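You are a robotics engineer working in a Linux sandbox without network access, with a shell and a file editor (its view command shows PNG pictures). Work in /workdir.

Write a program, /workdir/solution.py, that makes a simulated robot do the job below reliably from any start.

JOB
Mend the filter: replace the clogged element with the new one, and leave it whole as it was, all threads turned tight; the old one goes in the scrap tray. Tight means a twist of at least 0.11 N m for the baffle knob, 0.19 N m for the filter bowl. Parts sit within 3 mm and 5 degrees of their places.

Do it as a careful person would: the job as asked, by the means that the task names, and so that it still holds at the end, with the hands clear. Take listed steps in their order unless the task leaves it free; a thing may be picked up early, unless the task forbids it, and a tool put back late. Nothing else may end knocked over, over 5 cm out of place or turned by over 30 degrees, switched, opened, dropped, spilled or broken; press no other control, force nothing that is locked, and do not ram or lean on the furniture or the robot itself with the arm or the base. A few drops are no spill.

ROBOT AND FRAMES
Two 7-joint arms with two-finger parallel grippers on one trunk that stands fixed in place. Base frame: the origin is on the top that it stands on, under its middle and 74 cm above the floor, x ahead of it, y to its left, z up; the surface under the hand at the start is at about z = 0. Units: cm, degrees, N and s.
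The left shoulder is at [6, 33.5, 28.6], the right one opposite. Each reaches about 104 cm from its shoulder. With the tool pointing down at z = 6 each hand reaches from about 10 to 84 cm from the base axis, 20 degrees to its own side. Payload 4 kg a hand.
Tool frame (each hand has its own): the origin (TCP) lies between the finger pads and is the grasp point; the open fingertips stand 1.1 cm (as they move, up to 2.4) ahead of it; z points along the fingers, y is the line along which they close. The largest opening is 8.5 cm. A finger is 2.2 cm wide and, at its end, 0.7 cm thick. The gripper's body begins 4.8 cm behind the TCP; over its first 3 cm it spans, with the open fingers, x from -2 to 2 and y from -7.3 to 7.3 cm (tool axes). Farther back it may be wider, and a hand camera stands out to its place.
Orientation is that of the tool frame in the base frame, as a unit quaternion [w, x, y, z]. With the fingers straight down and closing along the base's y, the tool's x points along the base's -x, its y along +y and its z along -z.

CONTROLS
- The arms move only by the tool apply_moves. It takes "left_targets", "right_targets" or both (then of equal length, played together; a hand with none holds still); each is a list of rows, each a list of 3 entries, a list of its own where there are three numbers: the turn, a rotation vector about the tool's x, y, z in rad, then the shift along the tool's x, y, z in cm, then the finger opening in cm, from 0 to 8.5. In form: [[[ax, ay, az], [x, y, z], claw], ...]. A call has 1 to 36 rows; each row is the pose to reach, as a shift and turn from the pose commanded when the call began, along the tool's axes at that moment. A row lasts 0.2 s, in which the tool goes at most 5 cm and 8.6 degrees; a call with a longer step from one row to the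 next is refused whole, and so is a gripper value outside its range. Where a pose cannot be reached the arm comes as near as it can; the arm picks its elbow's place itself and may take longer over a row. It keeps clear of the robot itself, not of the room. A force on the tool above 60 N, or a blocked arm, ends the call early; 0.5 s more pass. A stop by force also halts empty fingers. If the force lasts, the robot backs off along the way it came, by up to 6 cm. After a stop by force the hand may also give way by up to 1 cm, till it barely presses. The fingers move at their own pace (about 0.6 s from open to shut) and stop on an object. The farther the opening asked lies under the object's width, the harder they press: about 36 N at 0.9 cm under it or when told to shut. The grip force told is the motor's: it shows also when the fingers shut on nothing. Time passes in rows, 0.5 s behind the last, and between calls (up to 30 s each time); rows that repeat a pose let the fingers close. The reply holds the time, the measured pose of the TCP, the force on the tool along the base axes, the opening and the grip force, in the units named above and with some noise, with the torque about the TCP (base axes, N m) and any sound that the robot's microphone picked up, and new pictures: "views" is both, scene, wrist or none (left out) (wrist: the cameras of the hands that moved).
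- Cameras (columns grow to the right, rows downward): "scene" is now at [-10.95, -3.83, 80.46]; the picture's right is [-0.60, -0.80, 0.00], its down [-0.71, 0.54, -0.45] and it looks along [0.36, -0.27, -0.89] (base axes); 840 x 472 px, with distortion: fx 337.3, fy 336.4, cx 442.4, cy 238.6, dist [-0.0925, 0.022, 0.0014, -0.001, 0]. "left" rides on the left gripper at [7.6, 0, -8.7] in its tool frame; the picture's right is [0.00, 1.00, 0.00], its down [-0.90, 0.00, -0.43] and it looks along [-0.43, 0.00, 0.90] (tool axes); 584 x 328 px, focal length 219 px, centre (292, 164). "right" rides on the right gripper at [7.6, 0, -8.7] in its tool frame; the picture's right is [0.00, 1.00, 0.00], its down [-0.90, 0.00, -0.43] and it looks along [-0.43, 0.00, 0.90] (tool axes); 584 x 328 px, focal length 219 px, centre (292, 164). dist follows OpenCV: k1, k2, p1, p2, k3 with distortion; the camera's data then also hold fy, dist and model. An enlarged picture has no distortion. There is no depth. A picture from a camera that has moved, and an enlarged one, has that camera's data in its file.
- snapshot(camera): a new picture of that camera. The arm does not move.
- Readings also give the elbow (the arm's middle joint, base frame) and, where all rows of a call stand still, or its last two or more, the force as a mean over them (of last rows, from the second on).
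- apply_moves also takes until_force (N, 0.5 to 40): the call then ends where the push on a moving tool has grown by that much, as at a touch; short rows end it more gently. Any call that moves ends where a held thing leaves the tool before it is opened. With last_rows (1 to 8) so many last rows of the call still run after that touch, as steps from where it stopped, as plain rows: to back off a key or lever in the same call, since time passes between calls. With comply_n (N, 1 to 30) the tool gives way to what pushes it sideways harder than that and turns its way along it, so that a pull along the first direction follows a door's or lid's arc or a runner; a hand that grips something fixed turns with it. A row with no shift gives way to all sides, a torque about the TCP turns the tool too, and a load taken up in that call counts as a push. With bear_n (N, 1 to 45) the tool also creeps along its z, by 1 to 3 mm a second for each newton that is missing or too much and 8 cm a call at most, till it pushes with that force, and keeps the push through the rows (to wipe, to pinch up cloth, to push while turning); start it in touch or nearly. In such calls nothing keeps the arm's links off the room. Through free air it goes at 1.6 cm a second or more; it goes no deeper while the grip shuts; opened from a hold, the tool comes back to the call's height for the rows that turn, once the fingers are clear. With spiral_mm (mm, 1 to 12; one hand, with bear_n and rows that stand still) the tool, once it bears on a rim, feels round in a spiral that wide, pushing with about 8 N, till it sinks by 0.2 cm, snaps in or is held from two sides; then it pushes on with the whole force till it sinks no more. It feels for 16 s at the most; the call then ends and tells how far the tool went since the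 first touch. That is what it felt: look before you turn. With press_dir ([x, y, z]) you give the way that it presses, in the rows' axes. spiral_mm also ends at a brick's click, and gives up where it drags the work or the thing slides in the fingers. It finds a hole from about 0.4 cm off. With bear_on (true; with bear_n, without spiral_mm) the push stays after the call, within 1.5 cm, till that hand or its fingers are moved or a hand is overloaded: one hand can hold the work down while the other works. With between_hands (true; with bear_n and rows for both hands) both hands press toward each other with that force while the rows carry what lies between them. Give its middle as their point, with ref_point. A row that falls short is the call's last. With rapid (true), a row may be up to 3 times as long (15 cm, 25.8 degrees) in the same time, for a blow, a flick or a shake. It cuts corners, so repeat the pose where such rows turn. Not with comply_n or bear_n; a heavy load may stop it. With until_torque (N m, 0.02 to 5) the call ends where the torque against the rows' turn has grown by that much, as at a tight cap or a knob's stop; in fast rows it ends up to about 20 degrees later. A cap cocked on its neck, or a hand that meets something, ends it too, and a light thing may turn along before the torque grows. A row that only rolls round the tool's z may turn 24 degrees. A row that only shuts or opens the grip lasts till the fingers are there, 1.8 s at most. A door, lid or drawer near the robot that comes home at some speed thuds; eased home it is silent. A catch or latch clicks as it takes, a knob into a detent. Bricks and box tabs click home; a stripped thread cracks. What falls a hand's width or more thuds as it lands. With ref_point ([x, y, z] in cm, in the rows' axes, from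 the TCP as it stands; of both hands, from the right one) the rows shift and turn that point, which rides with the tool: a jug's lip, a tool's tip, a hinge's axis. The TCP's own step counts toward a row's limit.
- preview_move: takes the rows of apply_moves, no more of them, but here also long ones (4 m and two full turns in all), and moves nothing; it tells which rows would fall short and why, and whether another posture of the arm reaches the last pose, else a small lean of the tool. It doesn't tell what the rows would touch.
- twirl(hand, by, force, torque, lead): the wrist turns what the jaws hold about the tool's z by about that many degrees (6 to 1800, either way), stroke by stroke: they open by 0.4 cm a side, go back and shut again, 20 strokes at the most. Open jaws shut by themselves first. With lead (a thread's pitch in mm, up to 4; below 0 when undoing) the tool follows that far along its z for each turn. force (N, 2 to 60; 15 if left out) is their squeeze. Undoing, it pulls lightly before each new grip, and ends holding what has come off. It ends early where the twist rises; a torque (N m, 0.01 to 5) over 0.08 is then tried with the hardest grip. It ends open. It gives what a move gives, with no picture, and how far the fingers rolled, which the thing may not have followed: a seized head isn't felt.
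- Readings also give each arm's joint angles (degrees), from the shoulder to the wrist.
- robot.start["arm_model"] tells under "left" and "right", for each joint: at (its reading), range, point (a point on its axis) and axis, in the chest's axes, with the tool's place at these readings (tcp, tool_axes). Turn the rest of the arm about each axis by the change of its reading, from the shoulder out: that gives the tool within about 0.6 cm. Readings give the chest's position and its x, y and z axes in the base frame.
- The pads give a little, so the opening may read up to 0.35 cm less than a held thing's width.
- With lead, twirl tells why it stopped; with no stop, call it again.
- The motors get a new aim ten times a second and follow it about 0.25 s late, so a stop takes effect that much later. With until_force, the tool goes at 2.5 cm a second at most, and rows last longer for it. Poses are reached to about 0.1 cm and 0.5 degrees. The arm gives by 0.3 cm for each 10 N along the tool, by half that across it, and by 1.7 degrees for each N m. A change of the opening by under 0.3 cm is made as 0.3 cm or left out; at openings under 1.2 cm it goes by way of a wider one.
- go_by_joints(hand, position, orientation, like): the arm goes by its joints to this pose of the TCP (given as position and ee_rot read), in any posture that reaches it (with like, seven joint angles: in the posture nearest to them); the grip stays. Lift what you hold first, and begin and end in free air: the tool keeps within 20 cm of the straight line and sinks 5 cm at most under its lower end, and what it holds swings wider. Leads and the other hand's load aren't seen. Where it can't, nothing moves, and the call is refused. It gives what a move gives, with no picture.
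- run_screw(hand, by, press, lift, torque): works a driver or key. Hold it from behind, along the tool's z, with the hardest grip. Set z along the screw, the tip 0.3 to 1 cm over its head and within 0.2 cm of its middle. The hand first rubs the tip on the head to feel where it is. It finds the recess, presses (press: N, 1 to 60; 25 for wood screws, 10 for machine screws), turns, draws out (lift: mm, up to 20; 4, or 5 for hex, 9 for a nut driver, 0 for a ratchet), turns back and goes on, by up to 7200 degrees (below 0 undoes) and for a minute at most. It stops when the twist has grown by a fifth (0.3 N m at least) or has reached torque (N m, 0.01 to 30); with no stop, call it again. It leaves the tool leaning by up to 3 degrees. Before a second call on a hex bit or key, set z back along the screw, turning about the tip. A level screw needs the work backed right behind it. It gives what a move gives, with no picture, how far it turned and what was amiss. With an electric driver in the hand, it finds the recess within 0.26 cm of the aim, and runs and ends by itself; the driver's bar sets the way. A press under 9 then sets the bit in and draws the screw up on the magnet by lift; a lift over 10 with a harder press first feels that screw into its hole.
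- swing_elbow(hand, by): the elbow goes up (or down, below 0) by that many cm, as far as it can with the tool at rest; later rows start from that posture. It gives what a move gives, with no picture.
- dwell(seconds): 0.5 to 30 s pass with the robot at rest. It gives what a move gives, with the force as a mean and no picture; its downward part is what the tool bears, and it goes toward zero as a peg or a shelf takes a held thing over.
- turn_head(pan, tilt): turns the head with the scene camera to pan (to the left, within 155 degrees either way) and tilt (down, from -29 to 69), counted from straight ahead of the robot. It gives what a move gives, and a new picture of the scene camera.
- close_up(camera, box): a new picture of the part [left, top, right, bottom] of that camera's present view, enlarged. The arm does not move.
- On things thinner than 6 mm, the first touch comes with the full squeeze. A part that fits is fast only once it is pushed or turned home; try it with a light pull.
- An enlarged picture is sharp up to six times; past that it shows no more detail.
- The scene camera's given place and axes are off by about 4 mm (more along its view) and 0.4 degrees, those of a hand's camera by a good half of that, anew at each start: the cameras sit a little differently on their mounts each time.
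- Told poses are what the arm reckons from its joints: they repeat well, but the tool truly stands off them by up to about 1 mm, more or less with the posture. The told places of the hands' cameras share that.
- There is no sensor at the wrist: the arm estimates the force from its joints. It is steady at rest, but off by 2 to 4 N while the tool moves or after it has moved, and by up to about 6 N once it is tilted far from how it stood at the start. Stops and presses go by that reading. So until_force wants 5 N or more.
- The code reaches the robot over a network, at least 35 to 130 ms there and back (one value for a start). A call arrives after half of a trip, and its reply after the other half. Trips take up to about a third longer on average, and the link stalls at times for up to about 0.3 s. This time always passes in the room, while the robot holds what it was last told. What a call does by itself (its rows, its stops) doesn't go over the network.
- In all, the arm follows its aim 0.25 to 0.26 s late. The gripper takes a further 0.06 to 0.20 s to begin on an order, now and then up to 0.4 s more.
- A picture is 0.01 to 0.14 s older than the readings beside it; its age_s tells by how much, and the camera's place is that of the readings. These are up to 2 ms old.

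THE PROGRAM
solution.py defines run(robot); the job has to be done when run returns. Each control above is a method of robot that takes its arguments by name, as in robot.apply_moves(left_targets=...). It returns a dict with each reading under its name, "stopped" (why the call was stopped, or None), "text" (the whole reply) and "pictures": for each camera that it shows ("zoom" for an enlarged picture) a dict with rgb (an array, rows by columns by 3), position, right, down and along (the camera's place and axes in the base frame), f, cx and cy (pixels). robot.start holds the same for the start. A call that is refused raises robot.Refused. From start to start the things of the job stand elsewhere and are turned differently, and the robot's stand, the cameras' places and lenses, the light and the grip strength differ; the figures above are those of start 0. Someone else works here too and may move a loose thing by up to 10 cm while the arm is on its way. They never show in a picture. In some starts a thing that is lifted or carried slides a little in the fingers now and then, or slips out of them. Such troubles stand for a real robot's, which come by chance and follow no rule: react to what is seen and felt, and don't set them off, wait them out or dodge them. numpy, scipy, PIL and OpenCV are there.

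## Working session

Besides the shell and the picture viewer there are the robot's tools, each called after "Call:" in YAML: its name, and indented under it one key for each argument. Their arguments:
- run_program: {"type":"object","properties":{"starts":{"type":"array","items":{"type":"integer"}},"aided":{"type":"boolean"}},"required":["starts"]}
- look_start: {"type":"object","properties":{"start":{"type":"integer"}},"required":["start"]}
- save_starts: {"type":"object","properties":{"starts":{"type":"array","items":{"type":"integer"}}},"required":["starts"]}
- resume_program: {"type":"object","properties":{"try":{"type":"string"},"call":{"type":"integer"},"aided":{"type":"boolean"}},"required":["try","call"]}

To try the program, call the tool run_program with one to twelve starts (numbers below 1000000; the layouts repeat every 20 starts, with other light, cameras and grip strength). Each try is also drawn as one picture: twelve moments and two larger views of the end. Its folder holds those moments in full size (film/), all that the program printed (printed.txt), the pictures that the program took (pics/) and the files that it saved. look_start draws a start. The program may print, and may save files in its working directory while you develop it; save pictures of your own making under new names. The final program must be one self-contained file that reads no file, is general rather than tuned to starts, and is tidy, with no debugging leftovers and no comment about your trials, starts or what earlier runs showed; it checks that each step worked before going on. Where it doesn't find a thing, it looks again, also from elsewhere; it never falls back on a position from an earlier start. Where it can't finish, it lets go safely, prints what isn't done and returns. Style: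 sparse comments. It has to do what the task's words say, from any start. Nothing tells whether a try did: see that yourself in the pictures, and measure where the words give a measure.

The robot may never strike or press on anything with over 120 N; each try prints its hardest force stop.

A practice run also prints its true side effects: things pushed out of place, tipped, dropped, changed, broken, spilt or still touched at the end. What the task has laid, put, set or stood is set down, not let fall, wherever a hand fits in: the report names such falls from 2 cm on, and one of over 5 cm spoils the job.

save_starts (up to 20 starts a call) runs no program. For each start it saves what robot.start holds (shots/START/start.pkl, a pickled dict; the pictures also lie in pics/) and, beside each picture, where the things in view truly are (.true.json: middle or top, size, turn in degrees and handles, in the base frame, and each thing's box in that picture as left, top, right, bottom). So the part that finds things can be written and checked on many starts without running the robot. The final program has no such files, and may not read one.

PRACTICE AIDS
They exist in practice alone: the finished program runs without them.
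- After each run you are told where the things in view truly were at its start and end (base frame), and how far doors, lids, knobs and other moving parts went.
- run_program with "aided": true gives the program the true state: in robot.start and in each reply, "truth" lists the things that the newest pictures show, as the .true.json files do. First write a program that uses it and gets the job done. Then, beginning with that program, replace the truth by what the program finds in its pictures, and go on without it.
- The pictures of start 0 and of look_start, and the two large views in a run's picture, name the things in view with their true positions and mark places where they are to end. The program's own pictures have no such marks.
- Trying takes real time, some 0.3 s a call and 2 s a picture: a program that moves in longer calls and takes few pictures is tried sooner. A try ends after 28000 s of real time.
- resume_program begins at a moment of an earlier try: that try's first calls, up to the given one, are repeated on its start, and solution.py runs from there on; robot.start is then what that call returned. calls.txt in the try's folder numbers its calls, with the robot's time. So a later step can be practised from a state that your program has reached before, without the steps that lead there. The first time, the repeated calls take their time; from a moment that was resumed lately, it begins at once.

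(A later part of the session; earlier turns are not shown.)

Call:
run_program:
  starts: [10,14,18,3]
  aided: true

```text
start 10: the program ran to its end; ended at 398 s after 185 calls; force stops 0; side effects: none; picture: runs/008_start10/film.png
truly, at the start (base frame, cm): new element middle [8.5, -3.3, 1.8], turned -42.0 degrees; filter bowl middle [21.0, -2.0, 9.2], turned -90.0 degrees; bowl guard middle [21.0, -2.0, 8.8], turned -90.0 degrees; scrap tray top [31.0, -19.4, 0.4], turned -108.0 degrees; leaflet middle [54.1, -3.9, 13.3], turned -95.0 degrees; push-in bulb middle [40.5, 33.1, 3.2], turned -90.0 degrees; scrap tray middle [31.0, -19.4, 1.4], turned -108.0 degrees; socket sleeve middle [34.4, 32.8, 1.3], turned -90.0 degrees; push-in bulb middle [40.5, 38.9, 3.2], turned -90.0 degrees; socket sleeve middle [34.1, 38.6, 1.3], turned -90.0 degrees
truly, at the end (base frame, cm): swirl ring middle [21.0, -2.0, 5.3], turned -90.0 degrees; baffle knob middle [21.0, -2.0, 10.4], turned 42.0 degrees; filter bowl middle [21.0, -2.0, 9.4], turned 144.0 degrees; bowl guard middle [21.0, -2.0, 9.0], turned -92.0 degrees; clogged element middle [31.0, -19.3, 2.2], turned -90.0 degrees; scrap tray top [31.0, -19.4, 0.4], turned -108.0 degrees; scrap tray middle [31.0, -19.4, 1.4], turned -108.0 degrees; leaflet middle [54.1, -3.9, 13.3], turned -95.0 degrees; push-in bulb middle [40.5, 44.7, 3.2], turned -90.0 degrees; push-in bulb middle [40.5, 38.9, 3.2], turned -90.0 degrees; push-in bulb middle [40.5, 50.5, 3.2], turned -90.0 degrees; push-in bulb middle [40.5, 33.1, 3.2], turned -90.0 degrees; socket sleeve middle [33.8, 44.4, 1.3], turned -90.0 degrees; socket sleeve middle [34.1, 38.6, 1.3], turned -90.0 degrees; socket sleeve middle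 [33.5, 50.2, 1.3], turned -90.0 degrees; socket sleeve middle [34.4, 32.8, 1.3], turned -90.0 degrees
-0.2 j7=73.1 F=[-0.7 -0.7  0.2] Tz=0.0 w=4.84 g=33.0 
probe    t=365.5 p=[21.08 -1.99 10.57] e=[ 0.01  0.   -0.01] yaw=22.1 l=-0.2 j7=70.3 F=[-0.8 -1.1 -0.2] Tz=0.0 w=4.84 g=33.0 
probe    t=366.3 p=[21.09 -1.99 10.55] e=[ 0.02  0.   -0.03] yaw=19.0 l=-0.2 j7=67.7 F=[-0.8 -0.7  0.3] Tz=0.05 w=4.84 g=32.7 
probe    t=367.1 p=[21.09 -1.99 10.55] e=[ 0.02  0.   -0.03] yaw=16.1 l=-0.2 j7=64.7 F=[-1.3 -1.   0.6] Tz=0.02 w=4.84 g=33.0 
probe    t=367.8 p=[21.09 -1.99 10.55] e=[ 0.02  0.   -0.03] yaw=13.2 l=-0.2 j7=62.2 F=[-1.7 -0.2  1. ] Tz=0.02 w=4.84 g=33.1 
    T filter bowl ([21.0, -2.0, 9.4], 145.0, 0, [4.8, 14.0])
carry    t=374.4 p=[29.02 13.26 12.96] e=[ 0.02  0.06 -0.04] yaw=-150.0 l=-0.1 j7=-60.8 F=[-1.2  0.5  1.6] Tz=0.0 w=8.52 g=0.2 
    T bowl guard ([29.0, 13.2, 4.2], -91.0, 0, [0.0, 8.4])
at       t=375.9 p=[28.96 13.22  5.65] e=[-0.04  0.02 -0.05] yaw=-149.9 l=-0.1 j7=-64.6 F=[-1.4 -0.3  1.8] Tz=0.07 w=8.52 g=0.0 
pick     t=377.1 p=[29.   13.2   5.68] e=[ 0.    0.   -0.02] yaw=-149.9 l=-0.1 j7=-64.5 F=[-1.   0.3  1.9] Tz=0.02 w=5.6 g=31.1 
carry    t=379.4 p=[20.94 -2.04 20.48] e=[-0.06 -0.04 -0.02] yaw=-149.9 l=0.0 j7=-57.6 F=[-0.8  1.3 -1.7] Tz=-0.04 w=5.56 g=31.5 
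    T bowl guard ([21.0, -2.0, 19.0], -92.0, 0, [14.8, 23.2])
guard on t=384.5 p=[21.02 -2.02 10.41] e=[0. 0. 0.] yaw=-149.9 l=0.0 j7=-70.0 F=[-1.4 -1.3  1.7] Tz=0.01 w=5.56 g=31.3 stopped in row 21 (right hand): the force on the tool changed by as much as was asked; the
    T bowl guard ([21.0, -2.0, 9.0], -92.0, 0, [4.7, 13.2])
    T bowl guard ([21.0, -2.0, 9.0], -92.0, 0, [4.7, 13.2])
touch    t=390.3 p=[20.96 -1.94 15.56] e=[0. 0. 0.] yaw=-149.9 l=0.0 j7=-62.6 F=[ 0.4 -0.2  1.9] Tz=-0.01 w=2.8 g=0.0 stopped in row 8 (right hand): the force on the tool changed by as much as was asked; the 
press    t=391.1 p=[20.96 -1.94 15.55] e=[0.   0.   0.29] yaw=-149.9 l=0.1 j7=-62.7 F=[-0.3 -1.6  8.7] Tz=-0.03 w=2.84 g=0.3 
press    t=391.9 p=[20.95 -1.93 15.55] e=[-0.01  0.01  0.59] yaw=-149.9 l=0.3 j7=-62.7 F=[-0.8 -1.7 16.1] Tz=-0.03 w=2.84 g=1.0 
press    t=393.3 p=[20.91 -1.83 15.57] e=[-0.05  0.11  0.91] yaw=-149.7 l=0.4 j7=-62.9 F=[-1.5 -3.3 23.9] Tz=-0.07 w=2.56 g=5.3 
press    t=394.5 p=[20.92 -1.81 15.31] e=[-0.04  0.13  0.95] yaw=-149.9 l=0.3 j7=-63.4 F=[-3.4 -2.6 25.3] Tz=-0.13 w=3.92 g=6.1 
press    t=396.4 p=[20.92 -1.73 15.53] e=[-0.04  0.21  1.47] yaw=-149.9 l=0.2 j7=-62.7 F=[-2.2 -2.1 32. ] Tz=-0.11 w=2.56 g=0.1 
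    T bowl guard ([21.0, -2.0, 9.0], -92.0, 0, [4.7, 13.2])

start 14: the program ran to its end; ended at 384 s after 177 calls; force stops 0; side effects: none; picture: runs/008_start14/film.png
truly, at the start (base frame, cm): new element middle [30.2, -2.9, 1.8], turned 152.0 degrees; filter bowl middle [21.0, -12.0, 9.2], turned -90.0 degrees; bowl guard middle [21.0, -12.0, 8.8], turned -90.0 degrees; scrap tray top [26.4, -27.6, 0.4], turned -69.0 degrees; leaflet middle [51.3, -23.0, 13.3], turned -98.0 degrees; scrap tray middle [26.4, -27.6, 1.4], turned -69.0 degrees; push-in bulb middle [40.5, 23.1, 3.2], turned -90.0 degrees
truly, at the end (base frame, cm): swirl ring middle [21.0, -12.0, 5.3], turned -90.0 degrees; baffle knob middle [21.0, -12.0, 10.4], turned -48.0 degrees; filter bowl middle [21.0, -12.0, 9.4], turned -169.0 degrees; bowl guard middle [21.0, -12.0, 9.0], turned -91.0 degrees; clogged element middle [25.2, -28.0, 2.2], turned -102.0 degrees; scrap tray top [26.4, -27.6, 0.4], turned -69.0 degrees; scrap tray middle [26.4, -27.6, 1.4], turned -69.0 degrees; leaflet middle [51.3, -23.0, 13.3], turned -98.0 degrees; push-in bulb middle [40.5, 40.5, 3.2], turned -90.0 degrees; push-in bulb middle [40.5, 34.7, 3.2], turned -90.0 degrees; leaflet middle [56.9, 50.0, 13.3], turned -90.0 degrees; socket sleeve middle [33.5, 40.2, 1.3], turned -90.0 degrees; pendant stem middle [29.0, 52.0, 11.6], turned -90.0 degrees; push-in bulb middle [40.5, 28.9, 3.2], turned -90.0 degrees; socket sleeve middle [33.8, 34.4, 1.3], turned -90.0 degrees; spacer ring middle [25.5, 40.5, 0.5], turned -90.0 degrees
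-0.1  1.4  1.4] Tz=0.05 w=4.83 g=38.3 
probe    t=351.8 p=[ 20.96 -12.02  10.62] e=[-0.02  0.   -0.02] yaw=61.0 l=0.1 j7=101.4 F=[-0.5  2.3 -0.4] Tz=0.0 w=4.83 g=38.5 
probe    t=352.6 p=[ 20.96 -12.02  10.62] e=[-0.02  0.   -0.02] yaw=57.9 l=0.2 j7=98.6 F=[0.3 1.4 1.5] Tz=0.08 w=4.83 g=38.9 
probe    t=353.4 p=[ 20.96 -12.01  10.62] e=[-0.02  0.01 -0.02] yaw=54.8 l=0.1 j7=95.9 F=[-0.4  0.1  1.2] Tz=0.05 w=4.83 g=38.6 
probe    t=354.2 p=[ 20.96 -12.01  10.62] e=[-0.02  0.01 -0.02] yaw=51.6 l=0.1 j7=93.2 F=[-0.5  1.2  1.2] Tz=-0.02 w=4.83 g=38.6 
    T filter bowl ([21.0, -12.0, 9.4], -169.0, 0, [4.8, 14.0])
carry    t=362.0 p=[20.91  5.03 13.  ] e=[0.01 0.03 0.  ] yaw=-150.2 l=0.1 j7=-68.5 F=[-0.8  2.3 -0.2] Tz=0.03 w=8.51 g=0.1 
    T bowl guard ([20.9, 5.0, 4.2], -90.0, 0, [0.0, 8.4])
at       t=363.5 p=[20.95  4.99  5.75] e=[ 0.05 -0.01  0.05] yaw=-150.3 l=0.0 j7=-75.2 F=[-0.2  1.6  1.7] Tz=-0.02 w=8.51 g=0.0 
pick     t=364.7 p=[20.94  4.99  5.78] e=[ 0.04 -0.01  0.08] yaw=-150.3 l=0.1 j7=-75.2 F=[0.1 1.8 2.3] Tz=-0.05 w=5.6 g=35.7 
carry    t=367.3 p=[ 20.94 -11.99  20.47] e=[-0.06  0.01 -0.03] yaw=-150.2 l=-0.0 j7=-31.0 F=[0.1 0.6 0.6] Tz=0.01 w=5.6 g=36.1 
    T bowl guard ([20.9, -12.0, 18.9], -90.0, 0, [14.7, 23.2])
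guard on t=372.4 p=[ 21.05 -11.96  10.53] e=[0. 0. 0.] yaw=-150.2 l=0.0 j7=-56.7 F=[-1.3  0.3  2.1] Tz=0.05 w=5.6 g=36.1 stopped in row 21 (right hand): the force on the tool changed by as much as was asked; the
    T bowl guard ([21.0, -12.0, 9.0], -90.0, 0, [4.8, 13.2])
    T bowl guard ([21.0, -12.0, 9.0], -90.0, 0, [4.8, 13.2])
touch    t=378.2 p=[ 20.91 -12.02  15.58] e=[0. 0. 0.] yaw=-150.2 l=0.0 j7=-43.5 F=[0.6 0.7 2.4] Tz=-0.07 w=2.8 g=0.3 stopped in row 8 (right hand): the force on the tool changed by as much as was asked; the 
press    t=379.0 p=[ 20.91 -12.01  15.57] e=[0.   0.01 0.29] yaw=-150.2 l=-0.0 j7=-43.7 F=[-0.6 -0.6 10.6] Tz=-0.06 w=2.8 g=0.7 
press    t=379.9 p=[ 20.9  -11.99  15.55] e=[-0.01  0.03  0.57] yaw=-150.2 l=-0.1 j7=-44.0 F=[-1.8 -2.2 20.4] Tz=-0.06 w=2.88 g=2.8 
press    t=381.2 p=[ 20.92 -11.94  15.55] e=[0.01 0.08 0.87] yaw=-150.1 l=-0.1 j7=-44.0 F=[-2.1 -4.8 29.2] Tz=-0.04 w=2.59 g=7.1 
press    t=382.0 p=[ 20.92 -11.93  15.54] e=[0.01 0.09 1.16] yaw=-150.0 l=0.1 j7=-44.0 F=[-2.7 -5.8 39. ] Tz=-0.06 w=2.59 g=7.4 
press    t=382.8 p=[ 20.91 -11.9   15.53] e=[0.   0.12 1.45] yaw=-150.0 l=0.1 j7=-44.3 F=[-3.6 -7.5 48.3] Tz=-0.08 w=2.64 g=9.8 
    T bowl guard ([21.0, -12.0, 9.0], -91.0, 0, [4.7, 13.2])

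start 18: the program ran to its end; ended at 391 s after 189 calls; force stops 0; side effects: trap guard is still touched; picture: runs/008_start18/film.png
truly, at the start (base frame, cm): new element middle [27.9, 9.4, 1.8], turned 144.0 degrees; baffle knob middle [16.0, -2.0, 10.4], turned -90.0 degrees; filter bowl middle [16.0, -2.0, 9.2], turned -90.0 degrees; bowl guard middle [16.0, -2.0, 8.8], turned -90.0 degrees; scrap tray top [21.0, -21.3, 0.4], turned -101.0 degrees; leaflet middle [47.2, -3.4, 13.3], turned -75.0 degrees; push-in bulb middle [35.5, 33.1, 3.2], turned -90.0 degrees; scrap tray middle [21.0, -21.3, 1.4], turned -101.0 degrees; socket sleeve middle [29.4, 32.8, 1.3], turned -90.0 degrees; push-in bulb middle [35.5, 38.9, 3.2], turned -90.0 degrees
truly, at the end (base frame, cm): new element middle [16.0, -2.0, 7.8], turned 167.0 degrees; baffle knob middle [16.0, -2.0, 10.4], turned -22.0 degrees; filter bowl middle [16.0, -2.0, 9.4], turned 53.0 degrees; bowl guard middle [16.0, -2.0, 8.9], turned -92.0 degrees; clogged element middle [20.1, -21.9, 2.2], turned -89.0 degrees; scrap tray top [21.0, -21.3, 0.4], turned -101.0 degrees; scrap tray middle [21.0, -21.3, 1.4], turned -101.0 degrees; leaflet middle [47.2, -3.4, 13.3], turned -75.0 degrees; push-in bulb middle [35.5, 44.7, 3.2], turned -90.0 degrees; push-in bulb middle [35.5, 38.9, 3.2], turned -90.0 degrees; push-in bulb middle [35.5, 50.5, 3.2], turned -90.0 degrees; push-in bulb middle [35.5, 33.1, 3.2], turned -90.0 degrees; socket sleeve middle [29.4, 32.8, 1.3], turned -90.0 degrees; leaflet middle [51.9, 60.0, 13.3], turned -90.0 degrees; socket sleeve middle [28.8, 44.4, 1.3], turned -90.0 degrees; socket sleeve middle [29.1, 38.6, 1.3], turned -90.0 degrees
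 yaw=-67.0 l=0.2 j7=-15.6 F=[2.5 1.6 1.3] Tz=0.06 w=4.84 g=38.8 
probe    t=362.9 p=[15.96 -1.84 10.4 ] e=[ 0.05  0.08 -0.04] yaw=-69.8 l=0.2 j7=-17.9 F=[1.1 1.5 0.5] Tz=0.02 w=4.84 g=39.7 
probe    t=363.7 p=[15.97 -1.83 10.4 ] e=[ 0.06  0.09 -0.04] yaw=-72.9 l=0.2 j7=-20.4 F=[1.9 1.9 1.1] Tz=0.0 w=4.84 g=39.2 
probe    t=364.4 p=[15.98 -1.83 10.4 ] e=[ 0.07  0.09 -0.04] yaw=-75.8 l=0.2 j7=-22.6 F=[3.5 0.2 1. ] Tz=0.02 w=4.84 g=39.2 
probe    t=365.2 p=[15.99 -1.83 10.4 ] e=[ 0.08  0.09 -0.04] yaw=-78.6 l=0.2 j7=-24.9 F=[1.7 1.  0.9] Tz=0.03 w=4.84 g=39.3 
    T filter bowl ([16.0, -2.0, 9.4], 54.0, 0, [4.8, 14.0])
carry    t=369.3 p=[16.09 15.36 12.93] e=[-0.01  0.06 -0.07] yaw=-150.0 l=-0.1 j7=-76.9 F=[-0.1 -1.1  0.7] Tz=-0.07 w=8.51 g=0.1 
    T bowl guard ([16.1, 15.3, 4.2], -91.0, 0, [0.0, 8.4])
at       t=370.7 p=[16.1  15.29  5.67] e=[ 0.   -0.01 -0.03] yaw=-149.9 l=-0.1 j7=-81.3 F=[-0.8  0.6  1.1] Tz=0.02 w=8.51 g=0.1 
pick     t=371.9 p=[16.08 15.31  5.62] e=[-0.02  0.01 -0.08] yaw=-149.9 l=-0.1 j7=-81.4 F=[-0.8  0.3  1.1] Tz=0.03 w=5.6 g=36.5 
carry    t=374.2 p=[15.97 -2.   20.47] e=[-0.03  0.   -0.03] yaw=-149.9 l=-0.1 j7=-64.6 F=[-0.8 -0.6  1.5] Tz=0.03 w=5.6 g=37.1 
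    T bowl guard ([16.0, -2.0, 19.1], -92.0, 0, [14.8, 23.3])
guard on t=379.2 p=[15.99 -1.98 10.33] e=[0. 0. 0.] yaw=-149.9 l=-0.1 j7=-78.7 F=[ 0.7 -2.1  1.1] Tz=-0.03 w=5.6 g=36.6 stopped in row 21 (right hand): the force on the tool changed by as much as was asked; the
    T bowl guard ([16.0, -2.0, 8.9], -92.0, 0, [4.7, 13.2])
    T bowl guard ([16.0, -2.0, 8.9], -92.0, 0, [4.7, 13.2])
touch    t=385.0 p=[15.97 -1.99 15.57] e=[0. 0. 0.] yaw=-150.0 l=-0.1 j7=-70.7 F=[-0.1 -2.5  2.4] Tz=0.06 w=2.75 g=0.1 stopped in row 7 (right hand): the force on the tool changed by as much as was asked; the 
press    t=385.7 p=[15.97 -1.96 15.55] e=[0.   0.03 0.28] yaw=-150.0 l=-0.1 j7=-70.8 F=[-0.3 -3.7  9.5] Tz=0.05 w=2.75 g=0.1 
press    t=386.4 p=[15.97 -1.95 15.54] e=[0.   0.04 0.57] yaw=-150.0 l=0.1 j7=-70.9 F=[-0.6 -4.1 17.2] Tz=0.05 w=2.81 g=1.6 
press    t=387.2 p=[15.96 -1.93 15.52] e=[-0.01  0.06  0.85] yaw=-150.0 l=0.2 j7=-71.0 F=[-0.9 -5.6 25.1] Tz=0.06 w=2.84 g=3.2 
press    t=388.1 p=[15.95 -1.91 15.51] e=[-0.02  0.08  1.14] yaw=-150.0 l=0.2 j7=-71.2 F=[-1.2 -7.  33.2] Tz=0.04 w=2.88 g=5.2 
press    t=389.8 p=[15.96 -1.84 15.52] e=[-0.01  0.15  1.45] yaw=-150.1 l=-0.0 j7=-71.2 F=[-1.2 -6.5 38.5] Tz=-0.05 w=2.84 g=7.4 
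    T bowl guard ([16.0, -2.0, 8.9], -92.0, 0, [4.7, 13.2])

start 3: the program ran to its end; ended at 359 s after 181 calls; force stops 0; side effects: none; picture: runs/008_start3/film.png
truly, at the start (base frame, cm): new element middle [31.6, -1.5, 1.8], turned 127.0 degrees; filter bowl middle [21.0, -7.0, 9.2], turned -90.0 degrees; bowl guard middle [21.0, -7.0, 8.8], turned -90.0 degrees; scrap tray top [38.7, -18.8, 0.4], turned -66.0 degrees; scrap tray middle [38.7, -18.8, 1.4], turned -66.0 degrees; leaflet middle [57.3, 4.1, 13.3], turned -91.0 degrees; push-in bulb middle [40.5, 28.1, 3.2], turned -90.0 degrees
truly, at the end (base frame, cm): new element middle [21.0, -7.0, 7.8], turned 158.0 degrees; baffle knob middle [21.0, -7.0, 10.6], turned 148.0 degrees; filter bowl middle [21.0, -7.0, 9.4], turned -160.0 degrees; bowl guard middle [21.0, -7.0, 9.0], turned -92.0 degrees; clogged element middle [38.7, -18.8, 2.2], turned -90.0 degrees; scrap tray top [38.7, -18.8, 0.4], turned -66.0 degrees; scrap tray middle [38.7, -18.8, 1.4], turned -66.0 degrees; push-in bulb middle [40.5, 39.7, 3.2], turned -90.0 degrees; push-in bulb middle [40.5, 45.5, 3.2], turned -90.0 degrees; push-in bulb middle [40.5, 33.9, 3.2], turned -90.0 degrees; leaflet middle [57.3, 4.1, 13.3], turned -91.0 degrees; socket sleeve middle [33.8, 39.4, 1.3], turned -90.0 degrees; socket sleeve middle [33.5, 45.2, 1.3], turned -90.0 degrees; push-in bulb middle [40.5, 28.1, 3.2], turned -90.0 degrees; leaflet middle [56.9, 55.0, 13.3], turned -90.0 degrees; socket sleeve middle [34.1, 33.6, 1.3], turned -90.0 degrees
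 j7=112.2 F=[-1.4 -3.   1.4] Tz=0.04 w=4.83 g=30.4 
probe    t=326.8 p=[21.   -6.97 11.3 ] e=[ 0.    0.01 -0.02] yaw=68.8 l=-0.1 j7=109.1 F=[ 1.1 -1.7  1.5] Tz=0.11 w=4.83 g=30.3 
probe    t=327.6 p=[21.   -6.97 11.3 ] e=[ 0.    0.01 -0.02] yaw=65.6 l=-0.1 j7=106.3 F=[-0.2 -0.1  1.7] Tz=0.1 w=4.83 g=30.8 
probe    t=328.4 p=[21.   -6.97 11.3 ] e=[ 0.    0.01 -0.02] yaw=63.0 l=-0.1 j7=103.9 F=[ 0.3 -1.4  1.3] Tz=0.11 w=4.83 g=30.3 
probe    t=329.1 p=[21.   -6.97 11.3 ] e=[ 0.    0.01 -0.02] yaw=59.7 l=-0.1 j7=101.1 F=[ 0.6 -1.2  2.6] Tz=0.06 w=4.83 g=30.5 
    T filter bowl ([21.0, -7.0, 9.4], -159.0, 0, [4.8, 14.0])
carry    t=336.9 p=[20.95 10.05 13.03] e=[-0.05 -0.05  0.03] yaw=-150.2 l=-0.0 j7=-71.3 F=[ 1.9 -1.4 -0.2] Tz=0.1 w=8.53 g=0.0 
    T bowl guard ([21.0, 10.1, 4.2], -92.0, 0, [0.0, 8.4])
at       t=338.4 p=[20.99 10.05  5.73] e=[-0.01 -0.05  0.03] yaw=-150.1 l=0.0 j7=-75.7 F=[-1.3 -3.8 -0.3] Tz=0.16 w=8.53 g=0.1 
pick     t=339.8 p=[21.   10.06  5.77] e=[ 0.   -0.04  0.07] yaw=-150.1 l=0.0 j7=-75.7 F=[-1.1 -3.5 -0.1] Tz=0.08 w=5.61 g=27.9 
carry    t=342.2 p=[20.93 -7.09 20.54] e=[-0.07 -0.09  0.04] yaw=-150.2 l=0.0 j7=-48.4 F=[ 0.3 -1.8  0.3] Tz=0.14 w=5.61 g=28.6 
    T bowl guard ([21.0, -7.1, 19.0], -92.0, 0, [14.8, 23.2])
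guard on t=347.3 p=[20.96 -7.   10.53] e=[0. 0. 0.] yaw=-150.1 l=0.1 j7=-66.0 F=[ 0.9 -3.2  2.4] Tz=0.15 w=5.58 g=28.5 stopped in row 21 (right hand): the force on the tool changed by as much as was asked; the
    T bowl guard ([21.0, -7.0, 9.0], -92.0, 0, [4.8, 13.2])
    T bowl guard ([21.0, -7.0, 9.0], -92.0, 0, [4.8, 13.2])
touch    t=352.9 p=[21.08 -7.   15.6 ] e=[0. 0. 0.] yaw=-150.2 l=0.1 j7=-56.3 F=[ 1.4 -1.4  2.1] Tz=0.25 w=2.75 g=0.0 stopped in row 7 (right hand): the force on the tool changed by as much as was asked; the 
press    t=353.6 p=[21.07 -6.99 15.59] e=[-0.01  0.01  0.29] yaw=-150.1 l=0.1 j7=-56.3 F=[ 0.3 -3.2  9.9] Tz=0.26 w=2.75 g=0.0 
press    t=354.4 p=[21.06 -6.96 15.57] e=[-0.02  0.04  0.57] yaw=-150.1 l=0.1 j7=-56.6 F=[-0.5 -5.  18.7] Tz=0.23 w=2.86 g=2.2 
press    t=355.2 p=[21.03 -6.94 15.55] e=[-0.05  0.06  0.85] yaw=-150.1 l=0.2 j7=-56.7 F=[-1.1 -5.1 27. ] Tz=0.23 w=2.89 g=3.5 
press    t=356.4 p=[21.04 -6.91 15.54] e=[-0.04  0.09  1.14] yaw=-149.9 l=0.2 j7=-56.6 F=[-2.7 -5.8 27.8] Tz=0.22 w=2.92 g=0.1 
press    t=358.0 p=[21.01 -6.79 15.61] e=[-0.07  0.21  1.51] yaw=-149.9 l=0.1 j7=-56.3 F=[-2.1 -8.7 42.1] Tz=0.06 w=2.18 g=12.0 
    T bowl guard ([21.0, -7.0, 9.0], -92.0, 0, [4.8, 13.2])
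```

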